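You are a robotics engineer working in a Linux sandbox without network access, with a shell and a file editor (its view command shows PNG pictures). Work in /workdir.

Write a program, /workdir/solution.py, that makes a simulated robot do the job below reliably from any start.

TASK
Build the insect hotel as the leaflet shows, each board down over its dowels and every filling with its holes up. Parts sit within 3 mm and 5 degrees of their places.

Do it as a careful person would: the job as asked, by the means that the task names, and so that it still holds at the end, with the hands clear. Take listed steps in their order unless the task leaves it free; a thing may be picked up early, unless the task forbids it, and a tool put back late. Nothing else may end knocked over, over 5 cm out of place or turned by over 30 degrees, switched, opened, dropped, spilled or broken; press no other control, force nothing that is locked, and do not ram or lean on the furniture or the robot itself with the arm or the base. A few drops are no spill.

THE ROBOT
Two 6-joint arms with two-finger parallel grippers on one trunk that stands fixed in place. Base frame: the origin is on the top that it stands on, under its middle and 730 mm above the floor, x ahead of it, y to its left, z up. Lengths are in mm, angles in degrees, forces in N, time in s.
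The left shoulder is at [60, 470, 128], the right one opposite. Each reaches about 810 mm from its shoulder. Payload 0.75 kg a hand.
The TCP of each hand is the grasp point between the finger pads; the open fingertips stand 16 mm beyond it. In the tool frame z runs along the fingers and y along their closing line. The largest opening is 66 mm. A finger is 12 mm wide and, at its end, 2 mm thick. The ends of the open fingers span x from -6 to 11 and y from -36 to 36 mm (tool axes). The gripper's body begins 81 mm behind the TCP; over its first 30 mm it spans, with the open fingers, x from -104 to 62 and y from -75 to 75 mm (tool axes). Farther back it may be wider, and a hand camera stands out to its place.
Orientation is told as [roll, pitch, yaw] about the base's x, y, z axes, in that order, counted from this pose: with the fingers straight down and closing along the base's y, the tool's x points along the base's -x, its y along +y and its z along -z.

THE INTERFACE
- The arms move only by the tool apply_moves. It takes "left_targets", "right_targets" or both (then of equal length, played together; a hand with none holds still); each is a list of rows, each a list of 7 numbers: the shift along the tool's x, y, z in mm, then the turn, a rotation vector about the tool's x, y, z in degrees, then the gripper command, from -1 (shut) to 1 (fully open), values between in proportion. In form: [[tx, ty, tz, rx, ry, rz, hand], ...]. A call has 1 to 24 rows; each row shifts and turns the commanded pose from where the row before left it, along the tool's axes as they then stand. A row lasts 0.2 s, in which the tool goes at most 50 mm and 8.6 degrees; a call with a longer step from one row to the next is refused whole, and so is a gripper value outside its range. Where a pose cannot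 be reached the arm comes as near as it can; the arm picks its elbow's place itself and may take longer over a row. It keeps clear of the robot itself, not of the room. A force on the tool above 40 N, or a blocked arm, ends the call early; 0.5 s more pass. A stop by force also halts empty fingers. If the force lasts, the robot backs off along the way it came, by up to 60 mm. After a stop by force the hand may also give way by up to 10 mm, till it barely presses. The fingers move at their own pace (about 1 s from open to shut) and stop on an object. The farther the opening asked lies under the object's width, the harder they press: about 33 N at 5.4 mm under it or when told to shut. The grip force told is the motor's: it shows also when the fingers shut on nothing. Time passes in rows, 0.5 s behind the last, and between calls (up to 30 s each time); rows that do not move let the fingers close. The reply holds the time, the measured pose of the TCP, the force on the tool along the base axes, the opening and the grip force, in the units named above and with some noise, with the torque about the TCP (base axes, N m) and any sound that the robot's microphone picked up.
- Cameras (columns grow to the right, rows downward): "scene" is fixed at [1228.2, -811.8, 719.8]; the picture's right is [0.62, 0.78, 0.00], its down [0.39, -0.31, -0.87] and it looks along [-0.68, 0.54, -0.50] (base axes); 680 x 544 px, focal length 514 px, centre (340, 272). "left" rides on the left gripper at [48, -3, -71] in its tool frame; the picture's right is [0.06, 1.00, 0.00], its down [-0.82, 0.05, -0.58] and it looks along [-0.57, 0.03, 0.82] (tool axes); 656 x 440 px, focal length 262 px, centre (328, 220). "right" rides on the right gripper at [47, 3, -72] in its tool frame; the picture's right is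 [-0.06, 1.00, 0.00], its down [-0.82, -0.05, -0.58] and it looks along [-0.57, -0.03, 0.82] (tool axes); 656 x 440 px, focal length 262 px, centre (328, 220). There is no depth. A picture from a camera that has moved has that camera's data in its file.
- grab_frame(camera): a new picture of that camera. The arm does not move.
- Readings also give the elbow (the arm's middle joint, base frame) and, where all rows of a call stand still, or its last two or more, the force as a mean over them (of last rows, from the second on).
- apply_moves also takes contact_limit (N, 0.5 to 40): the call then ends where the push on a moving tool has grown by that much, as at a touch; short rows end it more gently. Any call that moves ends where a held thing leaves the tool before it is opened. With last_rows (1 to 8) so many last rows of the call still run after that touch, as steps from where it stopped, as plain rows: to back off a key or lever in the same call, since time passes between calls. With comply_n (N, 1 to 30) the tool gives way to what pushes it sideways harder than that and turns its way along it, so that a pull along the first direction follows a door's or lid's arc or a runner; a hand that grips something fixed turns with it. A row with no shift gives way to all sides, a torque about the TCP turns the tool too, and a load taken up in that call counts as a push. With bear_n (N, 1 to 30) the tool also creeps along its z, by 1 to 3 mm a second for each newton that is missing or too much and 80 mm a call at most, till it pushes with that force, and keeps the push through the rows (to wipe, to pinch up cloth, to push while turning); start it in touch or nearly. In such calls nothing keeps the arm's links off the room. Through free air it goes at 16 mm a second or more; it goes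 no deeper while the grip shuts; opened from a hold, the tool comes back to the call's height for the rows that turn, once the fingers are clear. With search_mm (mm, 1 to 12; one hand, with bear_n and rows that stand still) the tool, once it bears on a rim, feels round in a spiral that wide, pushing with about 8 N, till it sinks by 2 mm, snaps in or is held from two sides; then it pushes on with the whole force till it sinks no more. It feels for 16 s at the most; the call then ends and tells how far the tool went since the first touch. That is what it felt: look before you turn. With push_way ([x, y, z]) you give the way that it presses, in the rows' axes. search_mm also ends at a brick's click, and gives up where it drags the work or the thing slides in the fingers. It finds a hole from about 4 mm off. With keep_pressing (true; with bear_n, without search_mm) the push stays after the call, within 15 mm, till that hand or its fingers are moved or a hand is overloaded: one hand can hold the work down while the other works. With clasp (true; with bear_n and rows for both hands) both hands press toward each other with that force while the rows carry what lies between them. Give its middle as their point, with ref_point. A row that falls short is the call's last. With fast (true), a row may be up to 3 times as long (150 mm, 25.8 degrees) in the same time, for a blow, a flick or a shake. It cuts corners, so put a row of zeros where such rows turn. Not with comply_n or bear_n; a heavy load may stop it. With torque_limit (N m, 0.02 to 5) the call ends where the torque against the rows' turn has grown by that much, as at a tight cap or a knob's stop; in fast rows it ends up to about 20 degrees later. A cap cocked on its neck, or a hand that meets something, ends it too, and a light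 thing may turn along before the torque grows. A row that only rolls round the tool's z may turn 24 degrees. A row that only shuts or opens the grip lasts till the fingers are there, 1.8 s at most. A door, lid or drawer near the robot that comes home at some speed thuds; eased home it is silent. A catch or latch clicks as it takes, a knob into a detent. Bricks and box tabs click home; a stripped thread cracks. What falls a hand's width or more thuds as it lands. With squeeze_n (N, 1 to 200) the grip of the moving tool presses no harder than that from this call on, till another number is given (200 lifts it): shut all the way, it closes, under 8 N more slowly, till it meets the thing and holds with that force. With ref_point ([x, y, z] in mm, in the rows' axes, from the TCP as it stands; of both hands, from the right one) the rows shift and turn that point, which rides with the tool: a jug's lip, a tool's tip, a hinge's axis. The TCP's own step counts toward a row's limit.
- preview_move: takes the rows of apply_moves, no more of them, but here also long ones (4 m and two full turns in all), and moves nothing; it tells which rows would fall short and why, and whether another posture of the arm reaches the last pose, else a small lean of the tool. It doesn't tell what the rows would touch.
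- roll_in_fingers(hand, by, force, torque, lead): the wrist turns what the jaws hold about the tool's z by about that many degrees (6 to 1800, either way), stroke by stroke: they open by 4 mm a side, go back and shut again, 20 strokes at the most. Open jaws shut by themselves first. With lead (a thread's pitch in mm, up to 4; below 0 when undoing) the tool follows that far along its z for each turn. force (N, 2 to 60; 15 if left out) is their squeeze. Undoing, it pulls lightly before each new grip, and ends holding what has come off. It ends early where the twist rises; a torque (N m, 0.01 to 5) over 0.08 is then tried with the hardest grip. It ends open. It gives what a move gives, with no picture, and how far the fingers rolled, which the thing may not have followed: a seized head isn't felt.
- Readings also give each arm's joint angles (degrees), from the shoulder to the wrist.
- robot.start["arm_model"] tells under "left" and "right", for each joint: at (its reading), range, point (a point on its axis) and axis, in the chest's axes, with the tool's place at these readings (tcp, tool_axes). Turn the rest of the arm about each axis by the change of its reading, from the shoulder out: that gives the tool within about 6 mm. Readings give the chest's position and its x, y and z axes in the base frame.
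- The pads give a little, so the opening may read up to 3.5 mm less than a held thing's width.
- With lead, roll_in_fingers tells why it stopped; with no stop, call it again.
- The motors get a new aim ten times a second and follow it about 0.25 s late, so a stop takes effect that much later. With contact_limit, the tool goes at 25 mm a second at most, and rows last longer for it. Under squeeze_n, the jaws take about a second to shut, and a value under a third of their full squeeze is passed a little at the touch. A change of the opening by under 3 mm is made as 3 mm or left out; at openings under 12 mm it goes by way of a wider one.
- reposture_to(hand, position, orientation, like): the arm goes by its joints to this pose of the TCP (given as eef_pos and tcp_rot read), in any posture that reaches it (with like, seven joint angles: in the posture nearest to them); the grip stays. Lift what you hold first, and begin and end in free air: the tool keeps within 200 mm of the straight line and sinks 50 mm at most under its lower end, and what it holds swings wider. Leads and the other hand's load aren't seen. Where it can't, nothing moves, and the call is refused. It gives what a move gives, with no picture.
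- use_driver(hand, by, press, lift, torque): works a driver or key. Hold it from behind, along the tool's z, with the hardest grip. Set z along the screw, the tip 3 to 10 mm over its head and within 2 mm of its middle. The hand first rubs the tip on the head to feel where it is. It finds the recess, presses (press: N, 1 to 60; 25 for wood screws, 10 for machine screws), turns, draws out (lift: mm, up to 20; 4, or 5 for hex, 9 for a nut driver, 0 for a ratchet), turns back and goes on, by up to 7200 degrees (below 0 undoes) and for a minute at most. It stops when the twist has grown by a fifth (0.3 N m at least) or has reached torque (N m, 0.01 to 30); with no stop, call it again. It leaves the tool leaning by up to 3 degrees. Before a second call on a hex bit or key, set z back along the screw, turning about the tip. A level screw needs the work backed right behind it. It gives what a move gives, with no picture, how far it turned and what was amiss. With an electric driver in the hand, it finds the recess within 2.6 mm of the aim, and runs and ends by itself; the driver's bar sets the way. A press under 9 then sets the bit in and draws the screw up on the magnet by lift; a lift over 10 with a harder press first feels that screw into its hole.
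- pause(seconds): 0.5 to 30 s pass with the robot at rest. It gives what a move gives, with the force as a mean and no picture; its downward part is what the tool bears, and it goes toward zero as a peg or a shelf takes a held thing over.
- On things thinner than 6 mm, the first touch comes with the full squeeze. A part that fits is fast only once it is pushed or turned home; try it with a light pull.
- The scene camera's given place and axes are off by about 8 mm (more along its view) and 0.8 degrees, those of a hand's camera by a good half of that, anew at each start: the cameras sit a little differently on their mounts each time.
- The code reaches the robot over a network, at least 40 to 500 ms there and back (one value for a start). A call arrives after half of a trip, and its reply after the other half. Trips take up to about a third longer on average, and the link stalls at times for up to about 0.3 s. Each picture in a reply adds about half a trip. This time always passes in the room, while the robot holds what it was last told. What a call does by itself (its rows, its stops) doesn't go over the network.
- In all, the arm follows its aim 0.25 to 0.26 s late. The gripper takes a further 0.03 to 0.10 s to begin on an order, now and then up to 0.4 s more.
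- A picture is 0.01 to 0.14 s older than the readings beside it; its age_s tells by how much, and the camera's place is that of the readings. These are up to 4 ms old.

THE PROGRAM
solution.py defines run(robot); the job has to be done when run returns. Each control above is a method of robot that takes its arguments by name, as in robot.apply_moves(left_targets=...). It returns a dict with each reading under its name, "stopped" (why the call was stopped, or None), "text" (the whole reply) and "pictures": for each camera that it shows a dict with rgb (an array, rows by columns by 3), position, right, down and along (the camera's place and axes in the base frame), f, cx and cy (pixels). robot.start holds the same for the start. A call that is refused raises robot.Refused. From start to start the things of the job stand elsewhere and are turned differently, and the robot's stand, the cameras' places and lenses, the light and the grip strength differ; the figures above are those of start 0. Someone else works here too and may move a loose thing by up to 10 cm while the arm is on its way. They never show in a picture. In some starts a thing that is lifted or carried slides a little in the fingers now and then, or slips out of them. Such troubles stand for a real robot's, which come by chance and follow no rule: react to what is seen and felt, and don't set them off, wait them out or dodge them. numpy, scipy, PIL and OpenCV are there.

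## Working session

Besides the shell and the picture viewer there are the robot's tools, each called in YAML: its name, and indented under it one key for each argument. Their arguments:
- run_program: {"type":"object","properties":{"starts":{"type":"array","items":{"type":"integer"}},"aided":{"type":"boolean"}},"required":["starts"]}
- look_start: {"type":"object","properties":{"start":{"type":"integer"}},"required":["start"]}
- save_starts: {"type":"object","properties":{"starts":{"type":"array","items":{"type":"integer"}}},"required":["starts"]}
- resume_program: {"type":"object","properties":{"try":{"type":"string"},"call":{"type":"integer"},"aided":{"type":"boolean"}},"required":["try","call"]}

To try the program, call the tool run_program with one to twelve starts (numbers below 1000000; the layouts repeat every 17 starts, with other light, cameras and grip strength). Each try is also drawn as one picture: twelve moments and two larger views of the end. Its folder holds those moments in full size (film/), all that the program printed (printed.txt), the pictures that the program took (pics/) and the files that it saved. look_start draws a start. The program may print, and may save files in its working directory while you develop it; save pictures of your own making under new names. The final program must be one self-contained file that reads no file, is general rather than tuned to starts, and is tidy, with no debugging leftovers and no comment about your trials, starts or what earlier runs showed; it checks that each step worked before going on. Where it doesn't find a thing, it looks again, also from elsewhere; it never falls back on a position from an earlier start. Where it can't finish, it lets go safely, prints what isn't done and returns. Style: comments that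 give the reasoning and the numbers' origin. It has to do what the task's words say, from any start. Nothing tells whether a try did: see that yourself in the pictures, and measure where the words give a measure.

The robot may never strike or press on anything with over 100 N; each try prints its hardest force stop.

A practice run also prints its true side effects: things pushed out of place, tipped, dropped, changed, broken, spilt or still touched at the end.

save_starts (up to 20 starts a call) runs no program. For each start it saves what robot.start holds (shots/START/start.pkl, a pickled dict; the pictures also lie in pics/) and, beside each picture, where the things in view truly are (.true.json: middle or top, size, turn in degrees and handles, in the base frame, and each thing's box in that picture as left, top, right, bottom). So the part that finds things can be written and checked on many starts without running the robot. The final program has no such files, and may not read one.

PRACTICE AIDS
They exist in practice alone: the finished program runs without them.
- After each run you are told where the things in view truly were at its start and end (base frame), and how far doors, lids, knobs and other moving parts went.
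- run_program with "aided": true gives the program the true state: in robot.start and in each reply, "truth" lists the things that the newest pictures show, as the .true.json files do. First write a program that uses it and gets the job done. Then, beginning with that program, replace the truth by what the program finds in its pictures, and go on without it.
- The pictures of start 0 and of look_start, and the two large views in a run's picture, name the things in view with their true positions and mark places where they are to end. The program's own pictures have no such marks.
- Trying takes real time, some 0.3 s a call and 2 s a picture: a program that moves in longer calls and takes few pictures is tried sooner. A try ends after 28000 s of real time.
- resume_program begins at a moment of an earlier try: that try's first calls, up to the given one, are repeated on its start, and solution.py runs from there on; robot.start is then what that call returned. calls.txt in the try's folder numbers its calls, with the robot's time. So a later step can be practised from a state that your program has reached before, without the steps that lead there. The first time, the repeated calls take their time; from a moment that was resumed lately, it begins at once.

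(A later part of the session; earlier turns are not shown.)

```bash
cd /workdir && sed -n 1,480p src/60_job.py
```

```text
# ---------------------------------------------------------------------------------------------
# The job
# ---------------------------------------------------------------------------------------------

STUCK = 4000        # a cost beyond that of any drag: half of what a place costs where the work can't go on


class Job:
    def __init__(self, robot):
        self.robot = robot
        self.left, self.right = Arm(robot, 'left'), Arm(robot, 'right')
        self.arm = self.right       # the arm at work; the other one is parked
        self.hotel = self.leaflet = None
        self.mats, self.loose = [], []
        self.places = []            # of the two mats, and where the hotel stood at first
        self.bench = None           # the corners of what is known to be bench top
        self.built = []             # the parts that are in place, posed in the hotel's frame
        self.todo = list(range(len(GOALS)))
        self.lost = None            # where a part was last before it went missing
        self.leaflet_home = None    # set while the leaflet is pushed aside
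        self.failures = 0           # of the step at hand
        self.pecks = 0              # how often the part at hand has missed its place

    def scene(self, *without):
        things = [self.hotel, self.leaflet, POST, *self.mats, *self.loose]
        return [thing for thing in things if thing and thing not in without]

    def middle(self):
        return place(self.hotel.T, MIDDLE)

    # --- Getting to know the bench ---

    def high(self, arm, heading, radius=400):
        """A pose above everything on the bench, with the upper arm upright."""
        return tool(SHOULDER[arm.side] * [1, 1, 0] + rot('Z', heading) @ (radius, 0, 315), heading, -4)

    def park(self, arm):
        T = self.high(arm, 15 if arm is self.left else -15, 330)
        if norm(arm.T[:3, 3] - T[:3, 3]) > 50:
            arm.travel(T, self.scene(), rest=0)

    def use(self, arm):
        self.park(self.left if arm is self.right else self.right)
        self.arm = arm

    def sight(self, arm, shot):
        """The hotel as one picture shows it, in the form that calibrate takes."""
        view = arm.view(*shot)
        fit = refit(self.hotel, [view], self.scene(), (8, 8, 8, 2, 2, 2)) if self.hotel else find_base(view, (450, 0))
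        if fit.share > 0.5 and fit.count > (100 if self.hotel else 300):
            return arm, shot[1], inv(view.T) @ fit.T, fit.info
        return None

    def prepare(self):
        """Finds the back board, learns from it how arms and cameras truly stand, and maps the bench."""
        arms, shots, sightings = [self.right, self.left], [], []
        self.hotel = self.leaflet = None
        for arm in arms:
            arm.offsets = np.zeros(6)
            arm.rise(max(1, 330 - arm.T[2, 3]))
            for aside in np.array((0, -14, 14, -28, 28)) + wrap(5 * self.failures, 14):
                arm.travel(self.high(arm, arm.heading((450, 0)) + aside, 400 + wrap(37 * self.failures, 100)), [POST])
                shots.append((arm, arm.snap()))
                arm.fingers = fit_fingers(shots[-1][1][0], MOUNT[arm.side], arm.opening)
                arm.mount = inv(arm.fingers.T)
                arm.balance = colour_cast([arm.view(*shots[-1][1])])
                sighting = self.sight(*shots[-1])
                if sighting:
                    sightings.append(sighting)
                    break
            else:
                raise Trouble('the back board is not to be seen')
            self.park(arm)
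        self.hotel = Thing(BARE, calibrate(arms, sightings, arm.pose_at(sighting[1]) @ arm.mount @ sighting[2]), 'hotel')
        picture = self.robot.grab_frame(camera='scene')['pictures']['scene']
        room = View(picture, camera_pose(picture), colour_cast([View(picture, camera_pose(picture))], self.hotel))
        views = [arm.view(*shot) for arm, shot in shots]
        T, score = find_leaflet(views + [room], pose(self.middle() - 170 * X), 300, 90)
        self.leaflet = Thing(LEAFLET, T, 'leaflet')
        for arm in arms[::-1]:
            # Views that differ in distance, direction and wrist angles tell the joints' offsets apart.
            for distance, swing, tilt, spin in ((330, 40, 10, 0), (200, 50, 25, 0), (170, 0, 35, 25), (200, -50, 25, 0),
                                                (330, -40, 10, 0), (300, 0, 40, -25)):
                T = arm.vantage(self.middle(), distance, self.scene() + self.clutter(), swing, tilt, spin)
                if T is not None:
                    arm.travel(T, self.scene() + self.clutter())
                    shots.append((arm, arm.snap()))
                    sightings += filter(None, [self.sight(*shots[-1])])
            # In the mean of the pictures the fingers stand out against an even ground.
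            pictures = [shot[0] for owner, shot in shots if owner is arm]
            mean = dict(pictures[0], rgb=np.mean([picture['rgb'] for picture in pictures], 0))
            arm.fingers = fit_fingers(mean, MOUNT[arm.side], arm.opening)
            self.hotel.T = calibrate(arms, sightings, self.hotel.T)
            arm.balance = colour_cast([arm.view(*shot) for owner, shot in shots if owner is arm], self.hotel)
            if sum(owner is arm for owner, *_ in sightings) < 4:
                raise Trouble(f'the {arm.side} camera sees the back board too seldom')
            if arm is self.left:
                self.park(arm)
        views = [arm.view(*shot) for arm, shot in shots]
        self.places = spot_mats(views + [room], self.middle())
        self.leaflet.T = find_leaflet(views, self.leaflet.T, *((60, 6) if score > 12 else (300, 90)))[0]
        return True

    def clutter(self):
        """Stands in for parts that have not been found yet: none is higher than this slab."""
        return [Thing(Shape([prism(rectangle(2000, 2000), 0, 70, 'bench', step=2000)]), flat(0, 0, 0))]

    def missing(self, kinds):
        counts = Counter(GOALS[n][0] for n in self.todo if GOALS[n][0] in kinds)
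        return counts - Counter(part.kind for part in self.loose)

    def search(self, centre, kinds, mat=None):
        """Looks over the bench round a place, from ever more sides, till no part of these kinds is missing."""
        arm, views = min(self.left, self.right, key=lambda arm: norm(centre - SHOULDER[arm.side])), []
        self.use(arm)
        looks = [(-60, 110, -15), (-60, -110, 15), (70, -100, -30), (70, 100, 30), (-130, 0, 0), (140, 0, 0),
                 (0, 190, 40), (0, -190, -40), (-20, 30, 70), (-20, -30, -70)]
        for count, (beyond, aside, swing) in enumerate(looks, 1):
            target = centre * [1, 1, 0] + rot('Z', arm.heading(centre)) @ (beyond, aside, 30)
            T = arm.vantage(target, 330 if count < 9 else 250, self.scene() + self.clutter(), swing)
            if T is not None:
                arm.travel(T, self.scene() + self.clutter())
                views.append(arm.look())
            if count < 4 or count % 2 or not views:
                continue
            if mat is not None and (found := find_mat(views, centre, mat)):
                self.mats.append(found)
                mat, centre = None, found.T[:3, 3]
            for thing in self.mats:
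                # The mats lie loose and may have been pushed.
                fit = refit(thing, views, self.scene(), (6, 6, 0.1, 0.01, 0.01, 2))
                if fit.share > 0.4 and fit.count > 100:
                    thing.T = fit.T
            # More pictures may tell better, so all parts there are read anew.
            near = [part for part in self.loose if part.kind in kinds and norm(part.T[:3, 3] - centre) < 260]
            self.loose = [part for part in self.loose if part not in near]
            stances = [stance for stance in STANCES if stance.upright or stance.kind not in BOARDS or count > 6]
            for part in survey(views, self.missing(kinds), self.scene(), centre, 270, stances) + near:
                if self.missing(kinds)[part.kind] and all(overlap(part, other) < 4 for other in self.loose):
                    reading = Reading(part.kind, part.T, views, self.scene())
                    if reading.count < 25 or reading.share > 0.5:
                        self.loose.append(part)
            for kind in self.missing(kinds) if count > 4 and mat is None else ():
                self.loose += filter(None, [rummage(views, kind, self.scene(), centre)])
            if not self.missing(kinds):
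                break
        for part in self.loose:
            # Reeds look alike at both ends. A bundle that has toppled off the mat lies with its top outward.
            if part.kind == 'reeds' and part.T[2, 2] < 0.5 and part.T[:3, 2] @ (part.T[:3, 3] - self.places[1]) < 0:
                part.T = part.T @ flips('reeds')[0]

    def explore(self):
        """Finds the parts on their mats."""
        self.mats, self.places[2:] = [], [self.middle()]
        self.search(self.places[0], BOARDS, RACK)
        self.search(self.places[1], SIZES.keys() - BOARDS.keys(), TRAY)
        self.measure_bench()
        return True

    def measure_bench(self):
        """The two mats lie along the bench, which reaches at least as far as things and arms stand on it."""
        points = np.concatenate([place(thing.T, thing.shape.solids[0].points)[:, :2] for thing in self.scene()]
                                + [circle(100, 12, shoulder[:2]) for shoulder in SHOULDER.values()])
        axes = rot('Z', bearing(self.places[1] - self.places[0]))[:2, :2]
        self.bench = np.array(list(itertools.product(*np.sort(points @ axes, 0)[[0, -1]].T))) @ axes.T

    def find(self, kind):
        """Searches for a missing part: where the parts stood, at the hotel, then all round."""
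        ring = [centre + np.r_[way, 0] for centre in self.places[:2] for way in circle(220, 4)]
        mats = self.places[:2] if kind in BOARDS else self.places[1::-1]
        for centre in mats + [self.middle()] + ring:
            self.search(centre, SIZES)
            if any(part.kind == kind for part in self.loose):
                return
        raise Trouble(f'no {kind} is to be found')

    def locate(self, thing):
        """Finds the hotel or the leaflet anew."""
        centre = place(thing.T, thing.shape.solids[0].centre)
        for arm, distance, swing in itertools.product((self.arm, self.left, self.right), (300, 420), (0, 35, -35)):
            T = arm.vantage(centre, distance + 100 * (thing is self.leaflet), self.scene() + self.clutter(), swing)
            if T is None or self.arm.held:
                continue
            self.use(arm)
            arm.gap = WIDE
            arm.travel(T, self.scene() + self.clutter())
            if thing is self.leaflet:
                T, score = find_leaflet([arm.look()], thing.T, 130, 21)
                found = score > 12
            else:
                fit = hunt(thing, arm.look(), self.scene())
                T, found = fit.T, fit.share > 0.5 and fit.count > 40
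            if found:
                thing.T = T
                return
        raise Trouble(f'the {thing.kind} is not to be found')

    # --- Taking and putting down ---

    def confirm(self, arm, part):
        """Looks at a part from either side, where it shows better than from over it; tells whether it is there."""
        views = self.side_views(arm, place(part.T, part.shape.solids[0].centre), 210, self.scene(), 45)
        fit = refit(part, views, self.scene(), leeway(part.T, 5, 2.5, 8), 2, 0.4)
        if fit.share < 0.55 or fit.count < 25 or self.clashes(part, fit.T):
            return False
        part.T, part.faint = fit.T, True
        return True

    def forget(self, part):
        self.loose.remove(part)
        self.lost = part.T[:3, 3]

    def clashes(self, thing, T):
        return any(overlap(Thing(thing.shape, T), other) > 4.5 for other in self.loose if other is not thing)

    def review(self, arm, thing, neighbours):
        """Measures a thing, and if asked those next to it, from where the hand is now."""
        view = arm.look()
        if thing is self.leaflet:
            thing.T = find_leaflet([view], thing.T, 100, 6)[0]
            return
        lean = 0.7 if thing.kind not in SIZES or thing.kind in BOARDS and thing.T[2, 2] > 0.995 else 2.5
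        fit = refit(thing, [view], self.scene(), leeway(thing.T, 4, lean, 3), 2, 0.4 * (thing in self.loose))
        if fit.count < 20 or fit.share < 0.45 and thing.faint:
            return
        if fit.share < 0.45 or self.clashes(thing, fit.T):
            if thing in self.loose and (thing.faint or not self.confirm(arm, thing)):
                self.forget(thing)
            raise Trouble(f'the {thing.kind} does not show where it was')
        thing.T = fit.T
        if thing in self.loose:
            T = righted(Reading(thing.kind, fit.T, [view], self.scene(thing)), [view], self.scene(thing)).thing.T
            if T[:3, 2] @ fit.T[:3, 2] < 0.5:
                thing.T = T
                raise Trouble(f'the {thing.kind} has its holes elsewhere')
        for other in self.loose if neighbours else ():
            if other is not thing and norm(other.T[:3, 3] - thing.T[:3, 3]) < 110:
                fit = Fit(other, [view], self.scene(), leeway(other.T, 4, 1, 2))
                if fit.share > 0.6 and fit.count > 30:
                    other.T = fit.T

    def seize(self, arm, thing, grip, width, skew=np.eye(4)):
        """Shuts the fingers on a thing, with the tool at this pose in the thing's frame."""
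        self.use(arm)
        T, way = thing.T @ grip @ skew, way_out(thing.T @ grip)
        # Where there is room, the fingers open wider.
        wide = min(open_for(width) + 24, WIDE)
        roomy = thing in self.loose and arm.clearance(arm.joints_for(T), self.scene(thing), wide) > 8
        arm.gap = wide if roomy else open_for(width)
        top = max((place(thing.T, solid.points) @ way).max() for solid in thing.shape.solids)
        over = min(top - place(T, TIP) @ way, 35) + 8
        for far in (True, False):
            T = arm.above(T, over + 12 + 18 * far, way)
            # The camera looks ahead of the fingers, so for a wider view the hand draws back along them.
            options = [nudged(T, np.r_[-40 * Z, 0, 0, 0]), arm.above(T, 35)] * far + [T]
            arm.travel(next((T for T in options if arm.reaches(T, 4) and arm.clearance(arm.joints_for(T), self.scene()) > 10), T),
                       self.scene())
            self.review(arm, thing, far)
            T = thing.T @ grip @ skew
            if not arm.reaches(T, 6) or arm.clearance(arm.joints_for(T), self.scene()) < -2.5:
                raise Trouble(f'the {thing.kind} needs another grip')
        arm.settle(arm.above(T, over, way), *((1.2, 3) if arm.gap > width + 5 else (0.4, 5)))
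        arm.slide(T, 8, tie=0.5)
        if arm.T[2, 3] < T[2, 3] + 7:
            arm.settle(T, 1.5, 2)
        if arm.T[2, 3] > T[2, 3] + 5:
            raise Trouble(f'a finger came down on something at the {thing.kind}')
        # Reeds in a card sleeve are not to be crushed.
        arm.grip(0, squeeze_n=18 if thing.kind == 'reeds' else 200)
        if not max(width - 4.5, 1.5) < arm.opening < width + 3:
            if thing.faint:
                self.forget(thing)
            raise Trouble(f'the fingers missed the {thing.kind}')

    def take(self, arm, part, g, k):
        grips = GRIPS[part.kind]
        self.seize(arm, part, grips.T[g], grips.width[g], SKEWED[k])
        # The fingers centre and square the part; only the misses in their own plane remain.
        miss = offset(part.T @ grips.T[g] @ SKEWED[k], arm.T) * [1, 0, 1, 0, 1, 0]
        self.loose.remove(part)
        arm.held = Thing(IN_HAND[part.kind], inv(nudged(grips.T[g], miss)), part.kind)
        arm.rise(90)

    def watch(self, arm, spread):
        """Measures how the held part lies in the fingers; gives the picture, the part as it shows, and how well."""
        view, held = arm.look(), arm.held
        # It can slide and swing between the pads, but hardly move across them.
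        normal, fits = abs(held.T[1, :3]), []
        for swing in (0, 10, -10, 20, -20, 32, -32):
            part = Thing(held.shape, arm.T @ twisted(held.T, np.r_[0, 0, 0, swing * Y], TIP - 7 * Z), held.kind)
            fit = refit(part, [view], self.scene(), spread * np.r_[3 - 2 * normal, 1 + 3 * normal], 3 / spread, 0.4)
            fits.append((fit.worth - 4 * bool(swing), fit))
            if fits[0][1].share > (0.8 if spread == 1 else 0.6):
                break
        fit = max(fits, key=lambda f: f[0])[1]
        part.T, held.T = fit.T, inv(arm.T) @ fit.T
        return view, part, fit.share > 0.4 or fit.count < 25

    def let_go(self, arm):
        arm.relax()
        arm.grip(min(WIDE, arm.opening + 10))
        arm.held = None

    def rests(self, arm, part):
        """Poses in which a part can be put down, at some free and level places within easy reach."""
        floor = Floor(SHOULDER[arm.side], self.bench, [thing for thing in self.scene(part) if thing.kind != 'mat'], 5)
        on_mat = np.zeros(floor.room.shape, np.uint8)
        for mat in self.mats:
            floor.paint(on_mat, place(mat.T, mat.shape.foot))
        room = np.minimum(floor.room - 22, np.maximum(floor.distance(on_mat), floor.distance(1 - on_mat)) - 10)
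        points = np.dstack([floor.plan.xy, MAT * on_mat])
        # Pine shows better against a mat than against the bench.
        worth = np.minimum(floor.room, 120) + 2 * np.minimum(room - SIZES[part.kind].max() / 2, 0) + 50 * on_mat
        worth -= 0.2 * abs(norm(points - SHOULDER[arm.side] * [1, 1, 0], axis=2) - 450)
        worth -= 0.08 * norm(points - self.middle(), axis=2)
        # Beside the trunk the arm would be in its own way.
        worth[(room < 25) | (norm(points, axis=2) < 270) | (points[..., 0] < 60)] = -np.inf
        rests, outline = [], SHAPES[part.kind].edges[::4, 0]
        for _ in range(5):
            x, y, z = points[np.unravel_index(worth.argmax(), worth.shape)]
            rests += [flat(x, y, yaw, z) @ rest for stance in STANCES if stance.kind == part.kind and np.isfinite(worth.max())
                      for rest in stance.rests for yaw in range(0, 360, 20)]
            worth[norm(floor.plan.xy - (x, y), axis=2) < 90] = -np.inf
        return np.reshape([T for T in rests if sample(room, floor.plan.cells(place(T, outline))).min() > 0], (-1, 4, 4))

    def set_down(self, arm, T):
        """Puts the held part down on the bench at this pose."""
        arm.travel(arm.above(T @ inv(arm.held.T), 70), self.scene())
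        self.watch(arm, 1)
        arm.slide(shifted(T, 17 * Z) @ inv(arm.held.T))
        arm.settle(shifted(T, 15 * Z) @ inv(arm.held.T), 1.5, 2)
        arm.sink(32)
        part = Thing(SHAPES[arm.held.kind], shifted(T, [0, 0, (arm.T @ arm.held.T)[2, 3] - T[2, 3]]), arm.held.kind)
        self.let_go(arm)
        self.loose.append(part)
        arm.rise(80, unit(Z - arm.T[:3, 2]))

    # --- Building ---

    def entry(self, kind, goal):
        """The small shift at which a part passes its neighbours with the most room, and how high they are."""
        edges = SHAPES[kind].edges[:, 0]
        rim = place(goal, np.r_[edges[edges[:, 2] < 1], SHAPES[kind].foot]) + 40 * Z
        near = [part for part in self.built if depth_in([part], rim).max() > -7]
        shifts = np.pad(Plan((0, 0), 4, 0.25).xy.reshape(-1, 1, 2), ((0, 0), (0, 0), (0, 1)))
        crowding = 0.03 * norm(shifts[:, 0], axis=1)
        for part in near:
            crowding += np.exp(depth_in([part], (rim + shifts).reshape(-1, 3)).reshape(len(shifts), -1).max(1) / 1.2)
        return shifts[crowding.argmin(), 0], max([SIZES[part.kind][2] for part in near], default=0)

    def track(self, view, hiding, anew=True):
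        """Places the hotel by a picture in which these things may hide some of it.

        While the arm keeps its posture, the hotel can only slide; that helps where little of it shows.
        """
        things = self.scene() + hiding
        fit = refit(self.hotel, [view], things, (2, 2, 1.5, 0.4, 0.4, 0.7) if anew else (1.5, 1.5, 0.12, 0.06, 0.06, 0.6))
        if fit.share < 0.6:
            other = hunt(self.hotel, view, things)
            if other.share * min(other.count, fit.count) > (fit.share + 0.08) * fit.count:
                fit = other
        if fit.share < 0.3:
            raise Trouble('the hotel is not where it was')
        self.hotel.T = fit.T

    def aim(self, arm, touched=False, anew=False):
        """Measures the held part and the hotel in one picture; gives the height of the part's foot over the floor."""
        view, part, seen = self.watch(arm, 1 if touched or anew else 0.2)
        if not seen:
            raise Trouble(f'the {part.kind} does not show in the fingers as it should')
        if anew:
            options = [np.eye(4), *flips(part.kind)]
            holes = np.array([hole_worth(Thing(SHAPES[part.kind], part.T @ flip), [view], []) for flip in options])
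            if holes[0] <= 0 and holes.max() > holes[0] + 4:
                arm.held.T = arm.held.T @ options[holes.argmax()]
                raise Trouble(f'the {part.kind} has its holes elsewhere')
        self.track(view, [part], anew)
        return place(inv(self.hotel.T) @ part.T, part.shape.foot)[:, 2].max() - THICK

    def holding(self, arm, T, shift=0):
        """The tool pose that brings the held part to this pose in the hotel's frame."""
        return self.hotel.T @ shifted(T, shift * np.ones(3)) @ inv(arm.held.T)

    def hover(self, arm, T, touched):
        """Takes the held part to a pose in the hotel's frame and measures anew; tells whether it got about there."""
        arm.slide(self.holding(arm, T))
        self.aim(arm, touched)
        foot = arm.held.shape.foot
        return norm(place(arm.T @ arm.held.T, foot) - place(self.hotel.T @ T, foot), axis=1).max() < 9

    def peck(self, arm, T, top, bottom):
        """Lowers the held part upright. The arm scatters by about as much as the fit allows, so it may take some tries."""
        for attempt in range(7):
            if not self.hover(arm, shifted(T, (top + 2) * Z), attempt > 0):
                break
            # A foot that is hidden may be measured 2 mm off, so further tries spread out like a sunflower's seeds.
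            feel = rot('Z', 137.5 * self.pecks) @ X * 0.4 * math.sqrt(max(self.pecks % 28 - 2, 0))
            arm.settle(self.holding(arm, T, top * Z + feel), 0.4, 4)
            if arm.sink(top - bottom, attempt) and self.aim(arm, touched=True) < bottom + 6:
                return True
            self.pecks += 1
        return False

    def guide(self, arm, goal):
        """The way to the walls that can guide the held part in, and its pose when it touches them.

        That works best towards the robot, so in a cell that place is kept free till the last.
        """
        kind, shoulder = arm.held.kind, place(inv(self.hotel.T), SHOULDER[arm.side]) * [1, 1, 0]
        if kind == 'log':
            return 1.4 * Y, shifted(goal, 2.5 * Y)
        if kind in BOARDS:
            way = goal[:3, 0] * np.sign(goal[:3, 0] @ shoulder)
            return way, shifted(goal, way)
        cell = 33 * np.sign(goal[:3, 3]) * [1, 1, 0]
        free = [GOALS[n][1][:3, 3] for n in self.todo if GOALS[n][0] == kind and norm(GOALS[n][1][:3, 3] - cell) < 27]
        spot = min(free, key=lambda spot: norm(spot - shoulder))
        way = np.sign(spot - cell + 0.001 * (shoulder - cell)) * [1, 1, 0]
        return way, shifted(goal, spot - goal[:3, 3] + 0.5 * way)

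    def lean_in(self, arm, goal, rim):
        """Starts the held part between walls of this height that leave it about a millimetre to spare.

        It dips in with one corner, is drawn against the walls there and rights itself as it goes down.
        """
        way, start = self.guide(arm, goal)
        foot = place(start, arm.held.shape.foot)
        corner, outward = foot[(foot @ way).argmax()], self.hotel.T[:3, :3] @ way

        def at(height, lean, twist):
            T = twisted(start, np.r_[(rim + height) * Z - 2.5 * way, lean * np.cross(Z, way)], corner)
            return twisted(T, np.r_[0, 0, 0, 0, 0, twist])

        # Leaning away from the robot takes more reach than there may be.
        lean = next((lean for lean in (3.5, 2) if arm.reaches(self.holding(arm, at(6, lean, 0)), 2)), 0.7)
        # A little wriggling of the wrist finds the right turn for what is square.
        square = arm.held.kind in ('block', 'brick')
        wriggles = 1.5 * square * np.outer((0, 0, 0, 0, 1, 1, -1, -1, 1, 1, -1, -1, 0), np.eye(6)[5])
        for attempt, twist in enumerate(square * np.array((0, 0, 0.8, -0.8))):
            if not self.hover(arm, at(6, lean, twist), attempt > 0):
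                break
            arm.settle(self.holding(arm, at(2, lean, twist)), 0.8, 3)
            arm.sink(max((arm.T - self.holding(arm, at(-3.5, lean, twist)))[2, 3], 1))
            path = np.array([arm.joints_for(self.holding(arm, at(-3 - 1.2 * k, lean * (1 - k / 11.7), twist)))
                             for k in (0, 0, *range(11))])
            # The hotel would slide at some 1.5 N.
            arm.follow(path - path[0] + arm.q + arm.veer(3.2 * outward) + wriggles, rest=2, tie=0, push=0.3 * outward)
            if self.aim(arm, touched=True) < rim - 8:
                return True
            arm.relax()
        return False

    def start_in(self, arm, goal):
        """Lowers the held part past its neighbours' rims, and a board then over its dowels; tells whether it went."""
        kind, lift = arm.held.kind, let_go_height(arm.held.kind)
        hover = arm.above(self.holding(arm, goal, lift * Z), 86 - lift)
        # From a little further back the camera sees much more of the hotel.
        back = shifted(hover, -45 * unit(hover[:3, 0] * [-1, -1, 0]))
        arm.travel(back if arm.reaches(back) else hover, self.scene())
        self.aim(arm, anew=True)
        end = self.holding(arm, goal, lift * Z)
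        if not arm.reaches(end, 7) or arm.clearance(arm.joints_for(end), [self.hotel], arm.opening + 8) < -1.5:
            raise Trouble(f'the {kind} has slid too far in the fingers')
        arm.follow(arm.line(arm.T, arm.above(end, 78 - lift), 20), rest=0)
        aside, rim = self.entry(kind, goal)
        if kind in BETWEEN:
            passed = self.lean_in(arm, goal, rim)
        else:
            passed = not rim or self.peck(arm, shifted(goal, aside), rim + 3, 42)
        return passed and (kind not in BOARDS or self.peck(arm, goal, THICK + 3, 3))

    def insert(self, arm, goal):
        """Puts the held part into the hotel. What won't go in is lifted out and measured afresh."""
        kind = arm.held.kind
        for _ in range(3):
            if self.start_in(arm, goal):
                break
            arm.relax()
```

```bash
cd /workdir && sed -n 481,960p src/60_job.py
```

```text
            arm.rise(max(95 - (arm.T @ arm.held.T)[2, 3], 1))
        else:
            raise Trouble(f'the {kind} does not go in')
        lift = let_go_height(kind)
        # It is let go as low as the opening fingers find room.
        while lift:
            lower = arm.joints_for(self.holding(arm, goal, (lift - 2) * Z))
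            if arm.clearance(lower, [self.hotel], arm.opening + 10) <= 0.5:
                break
            lift -= 2
        # Bricks and reeds are pushed against their walls, to leave room for the next.
        corner = np.sign(goal[:3, 3] - 33 * np.sign(goal[:3, 3])) * [1, 1, 0] * (kind in CORNERED)
        if corner.any():
            arm.slide(self.holding(arm, goal, (lift + 12) * Z - corner), 6, tie=0)
        way = self.hotel.T[:3, :3] @ corner
        path = arm.line(arm.T, self.holding(arm, goal, (lift - 1.5) * Z), 6)
        arm.follow(path + arm.veer(1.5 * way), rest=2, tie=0, push=0.2 * way)
        self.let_go(arm)
        arm.rise(55)
        arm.gap = WIDE
        self.lost = self.middle()
        if not self.check(arm, Thing(SHAPES[kind], goal, kind), 0.5):
            raise Trouble(f'the {kind} is not in its place')

    def side_views(self, arm, target, distance, things, angle):
        """Two views of a point, from either side so that heights tell."""
        views = []
        for swing in (angle, -angle):
            T = arm.vantage(target, distance, things, swing, 18)
            if T is not None:
                arm.travel(T, things)
                views.append(arm.look())
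        return views

    def look_into(self, arm, point, distance, hiding, angle=55):
        """Side views of a point of the hotel, posed in its frame."""
        others = [Thing(part.shape, self.hotel.T @ part.T) for part in hiding]
        views = self.side_views(arm, place(self.hotel.T, point), distance, self.scene() + others, angle)
        for view in views:
            self.track(view, [Thing(part.shape, self.hotel.T @ part.T) for part in hiding])
            view.T = inv(self.hotel.T) @ view.T
        return views

    def measure(self, part, views):
        """Fits a part that is in the hotel; gives the fit, how far the part stands proud, and where it does."""
        rest = Thing(hotel_shape([other for other in self.built if other is not part]), np.eye(4))
        fit = refit(Thing(BUILT_IN[part.kind], part.T, part.kind), views, [rest], (1.5, 1.5, 5, 1, 1, 1.5), 2,
                    0.4 * bool(BUILT_IN[part.kind].solids))
        top = place(fit.T, SHAPES[part.kind].foot * 0.6 + SIZES[part.kind][2] * Z)
        proud = top[:, 2] - THICK - SIZES[part.kind][2]
        return fit, proud.max(), place(self.hotel.T, top[proud > proud.max() - 1.5].mean(0))

    def check(self, arm, part, share):
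        """Tells whether at least this share of a part shows in its place; if so, sees that it sits and counts it as built."""
        # The log's dark bark hardly shows against the shade in the gable.
        share *= 0.65 if part.kind == 'log' else 1
        for push in (5, 12, 20, None):
            for distance, angle in ((170, 55), (135, 25)):
                fit, proud, point = self.measure(part, self.look_into(arm, place(part.T, 50 * Z), distance, [part], angle))
                off = (place(fit.T, 35 * Z) - place(part.T, 35 * Z)) * [1, 1, 0]
                if fit.share > share + 0.05 and fit.count > 20 and norm(off) < 6:
                    break
            if fit.share < share or fit.count < 20:
                return False
            astray = part.kind == 'log' and abs(off[0]) > 1.8 and push
            if proud < 2 and norm(off) < 6 and not astray:
                break
            found = Thing(part.shape, self.hotel.T @ fit.T, part.kind)
            if push is None or norm(off) > 6 and part.kind not in CORNERED:
                self.loose.append(found)
                self.lost = None
                raise Trouble(f'the {part.kind} does not sit')
            if norm(off) > 6:
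                self.coax(arm, found, part.T)
            elif proud < 2:
                self.centre_log(arm, found, off)
            else:
                self.poke(arm, point + 10 * Z, -10 * Z, -push * Z)
        if part.kind not in BOARDS:
            part.T = flat(*place(fit.T, 40 * Z)[:2], bearing(fit.T[:, 0]), THICK)
        self.built.append(part)
        self.todo.pop(0)
        self.hotel.shape, self.lost = hotel_shape(self.built), None
        return True

    def pointing(self, arm, point):
        """A tool pose in which the shut fingertips are at this point and the hand is clear of the hotel."""
        options = [(swing, tilt) for swing in range(-90, 91, 30) for tilt in range(0, 50, 5)]
        poses = np.array([tool(point, arm.heading(point) + swing, tilt) for swing, tilt in options])
        costs = arm.strain(poses) + arm.strain(shifted(poses, 30 * Z)) + abs(np.array(options)) @ (0.05, 0.2)
        for n in np.flatnonzero(np.isfinite(costs)):
            q = arm.joints_for(poses[n])
            costs[n] += 20 * max(4 - arm.clearance(q, self.scene(), 0), 0)
            costs[n] += np.inf if arm.clearances(q, [self.leaflet, POST], 0)[1:].min() < 10 else 0
        if np.isinf(costs).all():
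            raise Trouble('the fingertips cannot get there')
        return poses[costs.argmin()]

    def poke(self, arm, point, step, push, aside=np.zeros(3)):
        """Comes down to a point with the shut fingers and goes on by a step, or a little aside, pushing with a force."""
        T, arm.gap = self.pointing(arm, point), 0
        arm.travel(shifted(T, 30 * Z), self.scene())
        arm.slide(shifted(T, 3 * Z), 8)
        arm.settle(T, 1, 2)
        arm.follow(arm.line(arm.T, shifted(T, step), 5) + arm.veer(aside), rest=4, tie=0, push=push)
        arm.relax()
        arm.rise(50)
        arm.gap = WIDE

    def coax(self, arm, part, goal):
        """Draws a filling that stands loose in its cell towards its place. Pressed at its hind edge, it does not tip."""
        top = place(part.T, 50 * Z)
        way = (place(self.hotel.T @ goal, 50 * Z) - top) * [1, 1, 0]
        self.poke(arm, top - 8 * unit(way), way + 2 * unit(way) - 2 * Z, 0.6 * unit(way) - 2 * Z)

    def centre_log(self, arm, log, off):
        """Pushes the log out of one of the gable's two sharp corners, where alone it can be over 3 mm off."""
        corner = self.hotel.T[:3, :3] @ unit((np.sign(off[0]), -0.41, 0))
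        point = place(log.T, 44 * Z) + 39 * corner
        gap = -depth_in([log], place(self.pointing(arm, point), hand_points(0))).max()
        self.poke(arm, point, 0 * Z, -0.3 * corner, -(gap + norm(off)) * corner)

    def inspect(self):
        """Looks the finished hotel over and presses down what has come up; tells whether all sits."""
        self.use(self.worker())
        views = self.look_into(self.arm, MIDDLE + 50 * Z, 200, [])
        for part in self.built:
            fit, proud, point = self.measure(part, views)
            if fit.share > 0.6 and proud > 2.5:
                self.poke(self.arm, point + 10 * Z, -10 * Z, -12 * Z)
                return False
        return True

    # --- Dragging ---

    def drag(self, thing, path, handles):
        """Drags a thing along as much of a path as one grip allows; tells whether that was all of it."""
        def roomy(arm, T):
            poses = T, arm.above(T, 45, way_out(T))
            return all(arm.clearance(arm.joints_for(T), self.scene(thing), 43) > 10 for T in poses)

        holds, widths, costs = map(np.array, zip(*handles))
        costs = costs + self.jitter(len(costs))
        options, best = [], (np.inf,)
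        for arm in (self.left, self.right):
            strain = arm.strain(path[:, None] @ holds, -1)
            for h, length in enumerate(np.isfinite(strain).cumprod(0).sum(0)):
                if length > 1:
                    options.append((costs[h] + strain[:length, h].max() - 30 * length, length, h, arm))
        for cost, length, h, arm in sorted(options, key=lambda option: option[0])[:150]:
            for clear in range(length + 1) if cost < best[0] else ():
                if clear == length or not roomy(arm, path[clear] @ holds[h]):
                    if clear > 1:
                        best = min(best, (cost + 30 * (length - clear), clear, h, arm), key=lambda option: option[0])
                    break
        if len(best) == 1:
            raise Trouble(f'the {thing.kind} has no handle within reach')
        _, length, h, arm = best
        self.seize(arm, thing, holds[h], widths[h])
        hold, lead, opening = inv(thing.T) @ arm.T, np.zeros(6), arm.opening
        # The arm is soft, so it is led further by what it lags; it bears down a little, so as to lift nothing.
        for first in [*range(1, length, 2), length - 1]:
            poses = [shifted(T, (thing.T - path[0])[2, 3] * Z - Z) @ hold for T in path[first:min(first + 2, length)]]
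            arm.follow([arm.joints_for(twisted(T, lead)) for T in poses], tie=0)
            lag = twist_to(arm.T, poses[-1])
            lead = np.clip(lead + 0.6 * lag * [1, 1, 0, 0, 0, 1], -30, 30)
            # A thing that twists in the fingers changes their opening; it is then taken anew.
            if abs(arm.opening - opening) > 1.2 or norm(lag[:2]) > 25:
                length = 0
                break
        end = arm.T @ inv(hold)
        thing.T = flat(*end[:2, 3], bearing(end[:, 0]), thing.T[2, 3])
        self.let_go(arm)
        arm.rise(70, way_out(arm.T))
        self.locate(thing)
        return length == len(path)

    def route(self, thing, bound, exact=None):
        """The path to the pose that costs least, the way there included; None if it does not pay to move.

        bound gives a least cost for many poses at once, and exact the true cost of one.
        """
        others = self.scene(thing)
        if thing is self.hotel and self.leaflet_home is not None:
            others.append(Thing(LEAFLET, self.leaflet_home))
        outline, centre = (BASE_OUTLINE, MIDDLE) if thing is self.hotel else (np.array(FOOTPRINT), np.array([-95, 0, 0]))
        # Two round dowels carry little torque, so turning is left till there is a wall to hold.
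        turning = 14 if self.built else 350
        poses, costs, before = Floor(place(thing.T, centre), self.bench, others, 45).routes(thing.T, outline, turning)
        ends = np.isfinite(costs)
        here = np.flatnonzero(ends & (before < 0))[0]
        totals = np.full(len(costs), np.inf)
        totals[ends] = costs[ends] + bound(poses[ends])
        best = (costs[here] + exact(poses[here]) if exact else totals[here]) - 120, here
        marks = poses[:, :2] @ np.c_[outline[:2], (0, 0), (1, 1)].T
        for count in range(400):
            end = totals.argmin()
            # The search goes on for longer while no pose has served at all.
            if totals[end] >= best[0] - 30 or count > 60 and best[0] < STUCK:
                break
            best = min(best, (costs[end] + exact(poses[end]) if exact else totals[end], end))
            totals[norm(marks - marks[end], axis=1).sum(1) < 45] = np.inf
        path = [best[1]]
        while before[path[-1]] >= 0:
            path.append(before[path[-1]])
        if len(path) == 1:
            return None
        # The grid's steps are smoothed by a running mean.
        steps = np.c_[poses[path[::-1], :2] @ np.r_[centre, 1], np.unwrap(bearing(poses[path[::-1], :, 0].T), period=360)]
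        steps[1:-1] = (steps[:-2] + steps[1:-1] + steps[2:]) / 3
        return np.array([flat(*step, thing.T[2, 3]) @ pose(-centre) for step in steps])

    def hotel_route(self, arm):
        """Where to drag the hotel so that this arm can put in as many as may be of the next parts."""
        numbers = [n for n in self.todo if (n < len(WALLS)) == (self.todo[0] < len(WALLS))]
        shoulder, things = SHOULDER[arm.side] * [1, 1, 0], self.scene(self.hotel)

        def total(costs):
            stuck = np.maximum.accumulate(np.isinf(costs))
            return np.where(stuck, 250, 4 * costs).sum(0) + 2 * STUCK * stuck[0]

        def farther(poses):
            """A drag ends up to 12 mm short."""
            poses = poses.copy()
            poses[..., :3, 3] += 12 * unit(poses[..., :3, 3] - shoulder)
            return poses

        def bound(poses):
            # Only the distance from the shoulder and the turn against that direction matter.
            away = poses[:, :3, 3] - shoulder
            polar = np.c_[norm(away, axis=1) / 8, wrap(bearing(poses[:, :, 0].T) - bearing(away.T)) / 7.5].round()
            _, first, index = np.unique(polar, axis=0, return_index=True, return_inverse=True)
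            costs = []
            for n in numbers:
                kind, goal = GOALS[n]
                fit = fitting_grips(n)
                strain = put_strain(arm, kind, farther(poses[first])[:, None] @ goal @ GRIPS[kind].T[fit])
                costs.append((strain + GRIPS[kind].cost[fit]).min(1))
            return total(np.array(costs))[index.ravel()]

        def exact(T):
            # It also ends some degrees off, which the place has to allow for.
            ends = [farther(T), *(twisted(T, np.r_[0, 0, 0, 0, 0, yaw], place(T, MIDDLE)) for yaw in (-6, 6))]
            return np.mean([total(np.array([(put_costs(arm, n, end, things) + GRIPS[GOALS[n][0]].cost).min() for n in numbers]))
                            for end in ([T] if np.allclose(T, self.hotel.T) else ends)])

        return self.route(self.hotel, bound, exact)

    def bring_hotel(self):
        path = self.hotel_route(self.worker())
        return path is None or self.drag(self.hotel, path, hotel_handles(self.built))

    def leaflet_route(self):
        """Where to push the leaflet if it stands in the way of the left upper arm, which lies low when it reaches far."""
        shoulder = SHOULDER['left'][:2]
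        ways = unit([point[:2] - shoulder for point in [self.places[2]] + [part.T[:3, 3] for part in self.loose]])
        arm = np.concatenate([shoulder + reach * ways for reach in range(100, 341, 40)])
        edge = np.array([np.r_[y * Y + 300 * LEAN, 1] for y in range(-210, 211, 35)])

        def room(poses):
            return KDTree(arm).query(np.swapaxes(poses[..., :2, :] @ edge.T, -1, -2))[0].min(-1)

        if room(self.leaflet.T) < 45:
            return self.route(self.leaflet, lambda poses: 30 * np.maximum(95 - room(poses), 0))
        return None

    def clear_leaflet(self):
        path = self.leaflet_route()
        if path is not None:
            self.leaflet_home = self.leaflet.T if self.leaflet_home is None else self.leaflet_home
            self.drag(self.leaflet, path, leaflet_handles())
        return path is None

    def return_leaflet(self):
        def astray(poses):
            corners = np.c_[FOOTPRINT, np.zeros(4), np.ones(4)].T
            return norm((poses - self.leaflet_home)[..., :2, :] @ corners, axis=-2).max(-1)

        if self.leaflet_home is None or astray(self.leaflet.T) < 28:
            self.leaflet_home = None
            return True
        path = self.route(self.leaflet, lambda poses: 30 * astray(poses))
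        if path is None:
            raise Trouble('the way back is barred for the leaflet')
        self.drag(self.leaflet, path, leaflet_handles())
        return False

    # --- The steps ---

    def jitter(self, count):
        """After a failure the costs are shaken, so that the next try goes another way."""
        return np.random.default_rng(self.failures).uniform(0, 8 * self.failures, count)

    def worker(self):
        """The boards stand on the robot's right, the fillings on its left."""
        return self.right if len(self.built) < len(WALLS) else self.left

    def planner(self, arm, part, goal, at_goal, *without):
        return Planner(arm, part, goal, at_goal, self.rests(arm, part), self.scene(part, *without), self.jitter)

    def next_move(self, arm):
        """The best move towards the next goal, or None if the part has only been stirred."""
        n = self.todo[0]
        kind, goal = GOALS[n]
        if self.failures % 4 == 3 or np.isinf(put_costs(arm, n, self.hotel.T, self.scene(self.hotel))).all():
            self.bring_hotel()
        at_goal = put_costs(arm, n, self.hotel.T, self.scene(self.hotel))
        if np.isinf(at_goal).all():
            raise Trouble(f'the place of the {kind} is out of reach')
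        parts = [part for part in self.loose if part.kind == kind]
        # One that is stuck in the hotel has to come out before another goes in.
        parts = [part for part in parts if self.on_hotel(part)] or parts
        at_goal += self.jitter(len(at_goal))
        moves = list(filter(None, (self.planner(arm, part, self.hotel.T @ goal, at_goal).first_move() for part in parts)))
        return min(moves, key=lambda move: move.cost) if moves else self.make_way(parts[self.failures % len(parts)])

    def on_hotel(self, part):
        return depth_in([self.hotel], place(part.T, part.shape.edges[:, 0]) * [1, 1, 0] + THICK / 2 * Z).max() > 3

    def stands_by(self, part, goal):
        """Tells whether a filling has dropped upright into the cell that it shares, near this place."""
        T = inv(self.hotel.T @ goal) @ part.T
        square = part.kind in ROUND or abs(T[0, 0]) > 0.9
        return part.kind in CORNERED and square and T[2, 2] > 0.98 and norm(T[:3, 3]) < 21

    def move_aside(self, part, *without):
        """A move by either arm that puts a part down somewhere else, as if these things were not there; or None."""
        anyhow = np.zeros(len(GRIPS[part.kind].T))
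        arms = sorted((self.left, self.right), key=lambda arm: arm is not self.worker())
        moves = (self.planner(arm, part, np.eye(4), anyhow, *without).cheapest(part.T, 1) for arm in arms)
        return next(filter(None, moves), None)

    def make_way(self, part):
        """For a part that is hard to get at, a move of it or of a neighbour that hinders. Failing that, it is stirred."""
        self.failures += 1
        move = self.move_aside(part)
        near = sorted(self.loose, key=lambda other: norm(other.T[:3, 3] - part.T[:3, 3]))[5:0:-1]
        if not move and self.move_aside(part, *near):
            for other in near:
                rest = [thing for thing in near if thing is not other]
                near = rest if self.move_aside(part, *rest) else near
            move = next(filter(None, map(self.move_aside, near)), None)
        return move or self.stir(part)

    def stir(self, part):
        """Draws a part some way towards free room and easy reach, with the shut fingertips on top of it."""
        centre = place(part.T, part.shape.solids[0].centre)
        arm = min(self.left, self.right, key=lambda arm: norm(centre - SHOULDER[arm.side]))
        others = [thing for thing in self.scene(part) if thing.kind != 'mat']
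        steps = np.pad(circle(50, 16), ((0, 0), (0, 1)))
        costs = self.jitter(16) + 0.5 * abs(norm(centre + steps - SHOULDER[arm.side], axis=1) - 430)
        for share in (0.2, 0.6, 1):
            costs += [max(overlap(Thing(part.shape, shifted(part.T, share * step)), o) for o in others) for step in steps]
        step = steps[costs.argmin()]
        self.use(arm)
        if self.confirm(arm, part):
            line = place(part.T, part.shape.solids[0].centre) + np.outer(range(80), Z)
            self.poke(arm, line[depth_in([part], line) < 0][0], step - 2 * Z, unit(step) - 4 * Z)
        self.forget(part)

    def advance(self):
        """Makes one move towards the next goal; tells whether its part is built in."""
        kind, arm = GOALS[self.todo[0]][0], self.worker()
        if kind not in BOARDS:
            # Of like fillings the farthest comes first.
            like = [n for n in self.todo if GOALS[n][0] == kind]
            self.todo[:len(like)] = sorted(like, key=lambda n: -norm((self.hotel.T @ GOALS[n][1])[:3, 3] - SHOULDER[arm.side]))
        if self.lost is not None and norm((self.lost - self.middle())[:2]) < 150:
            # What has slipped out of the fingers over the hotel may have fallen into its place.
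            self.use(arm)
            if self.check(arm, Thing(SHAPES[kind], GOALS[self.todo[0]][1], kind), 0.62):
                return True
        if self.lost is not None:
            self.search(self.lost, SIZES)
            self.lost = None
        if not any(part.kind == kind for part in self.loose):
            self.find(kind)
        for part, n in itertools.product(self.loose, self.todo):
            if part.kind == GOALS[n][0] == kind and self.stands_by(part, GOALS[n][1]):
                self.todo.sort(key=lambda other: other != n)
                self.use(arm)
                self.coax(arm, part, GOALS[n][1])
                self.forget(part)
                return self.check(arm, Thing(SHAPES[kind], GOALS[n][1], kind), 0.62)
        move = self.next_move(arm)
        if not move:
            return False
        self.take(move.arm, move.part, move.grip, move.skew)
        if move.last:
            self.insert(arm, inv(self.hotel.T) @ move.T)
        else:
            self.set_down(move.arm, move.T)
        return move.last

    def lay_aside(self, arm):
        """Puts the held part down at a free spot, upright if that can be done."""
        rests = self.rests(arm, arm.held)
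        holds = rests @ inv(arm.held.T)
        costs = rest_costs(arm, rests, holds) + self.jitter(len(rests))
        for n in np.argsort(costs)[:np.isfinite(costs).sum()]:
            if arm.clearance(arm.joints_for(holds[n]), self.scene()) > 1:
                return self.set_down(arm, rests[n])
        raise Trouble('there is nowhere to put the part down')

    def free_hand(self):
        """Gets the hand empty and well above everything."""
        arm = self.arm
        if arm.held and arm.opening < abs(arm.held.T[1, :3]) @ SIZES[arm.held.kind] / 2:
            arm.held, self.lost = None, arm.T[:3, 3]
        if not arm.held and arm.gap == 0:
            self.let_go(arm)
        if arm.T[2, 3] < 190:
            arm.rise(190 - arm.T[2, 3])
        if arm.held:
            self.lay_aside(arm)
        arm.gap = WIDE
        return True

    def recover(self):
        self.free_hand()
        if self.places:
            self.locate(self.hotel)

    def persist(self, step):
        """Repeats a step till it tells that it is done; after trouble, from a clean state."""
        self.failures, self.pecks, trouble = 0, 0, None
        for _ in range(24):
            try:
                if trouble:
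                    self.recover()
                trouble = None
                if step():
                    return
            except SETBACKS as error:
                print(f'Setback with {len(self.built)} parts built in: {error}')
                self.failures, trouble = self.failures + 1, error
        raise trouble or Trouble('the step does not come to an end')

    def build(self):
        if self.bench is None:
            self.persist(self.prepare)
            self.persist(self.explore)
        while len(self.built) < len(GOALS):
            if len(self.built) == len(WALLS):
                self.persist(self.clear_leaflet)
            if len(self.built) in (0, 1, len(WALLS)):
                self.persist(self.bring_hotel)
            self.persist(self.advance)
        self.persist(self.inspect)

    def finish(self):
        """Frees the hands, puts the leaflet back and parks the arms; gives what could not be done."""
        faults = []
        for step in (self.free_hand, self.return_leaflet, self.withdraw):
            try:
                self.persist(step)
            except SETBACKS as error:
                faults.append(f'{step.__name__.replace("_", " ")}: {error}')
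        return faults

    def withdraw(self):
        self.park(self.left)
        self.park(self.right)
        return True


def run(robot):
    job, faults = Job(robot), []
    try:
        job.build()
    except SETBACKS as error:
        faults.append(f'{error}; not built in: {", ".join(GOALS[n][0] for n in job.todo) or "none"}')
    faults += job.finish()
    print('Not done: ' + '; '.join(faults) if faults else 'The insect hotel is built.')
```

```bash
cd /workdir && cat w/ed.py && cat w/mall.sh && cat runs/042_start353/printed.txt | head -40 && grep -n "TEXT" runs/042_start353/log.txt | head -5
```

```text
def sub(f,a,b):
    f='/workdir/src/'+{'J':'60_job','P':'55_plan','M':'50_move','F':'40_find','V':'30_vision','K':'35_parts','A':'20_arm','G':'10_geom'}.get(f,f)+'.py'
    s=open(f).read();assert s.count(a)==1,(f,s.count(a),a);open(f,'w').write(s.replace(a,b))
def between(f,a,b,new):
    f='/workdir/src/'+{'J':'60_job','P':'55_plan','M':'50_move','F':'40_find','V':'30_vision','K':'35_parts','A':'20_arm','G':'10_geom'}.get(f,f)+'.py'
    s=open(f).read();assert s.count(a)==1,(f,s.count(a),a);i=s.index(a);j=s.index(b,i+1) if b else len(s);open(f,'w').write(s[:i]+new+s[j:])
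export OMP_NUM_THREADS=1 OPENBLAS_NUM_THREADS=1; cd /workdir; (python3 w/m1.py 0 1 2 3 4 6 7 8 > /tmp/a.txt 2>&1 & python3 w/m1.py 9 10 11 12 13 14 15 16 > /tmp/b.txt 2>&1; wait); cat /tmp/a.txt /tmp/b.txt
found 18 {} 2
Setback with 8 parts built in: the right arm stopped: stopped in row 7 (right hand): the held thing left the tool; the commanded pose is now the measured one [499]
Setback with 8 parts built in: the right arm stopped: out of reach [509]
Setback with 8 parts built in: the right arm stopped: out of reach [517]
Setback with 8 parts built in: the right arm stopped: out of reach [525]
Setback with 8 parts built in: the right arm stopped: out of reach [536]
Setback with 8 parts built in: the right arm stopped: out of reach [544]
Setback with 8 parts built in: the right arm stopped: out of reach [552]
Setback with 8 parts built in: the right arm stopped: out of reach [560]
Setback with 8 parts built in: the right arm stopped: out of reach [570]
Setback with 8 parts built in: the right arm stopped: out of reach [580]
Setback with 8 parts built in: the right arm stopped: out of reach [588]
Setback with 8 parts built in: the right arm stopped: out of reach [596]
HALT 8
718:[499 849s] TEXT stopped in row 7 (right hand): the held thing left the tool; the commanded pose is now the measured one ['stopped in row 7 (right hand): the held thing left the tool; the commanded pose is now the measured one']
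725:[509 874s] TEXT None ["right hand out of reach, approached as far as the arm can: row 3 (row 3: the arm would meet the robot's body; short by 1.0 mm and 4.0 degrees)"]
730:[517 905s] TEXT None ["right hand out of reach, approached as far as the arm can: row 3 (row 3: the arm would meet the robot's body; short by 1.0 mm and 4.0 degrees)"]
735:[525 938s] TEXT None ["right hand out of reach, approached as far as the arm can: row 15 (row 15: the arm would meet the robot's body; short by 1.0 mm and 3.0 degrees)"]
740:[536 980s] TEXT None ["right hand out of reach, approached as far as the arm can: row 4 (row 4: the arm would meet the robot's body; short by 1.0 mm and 3.0 degrees)"]
```

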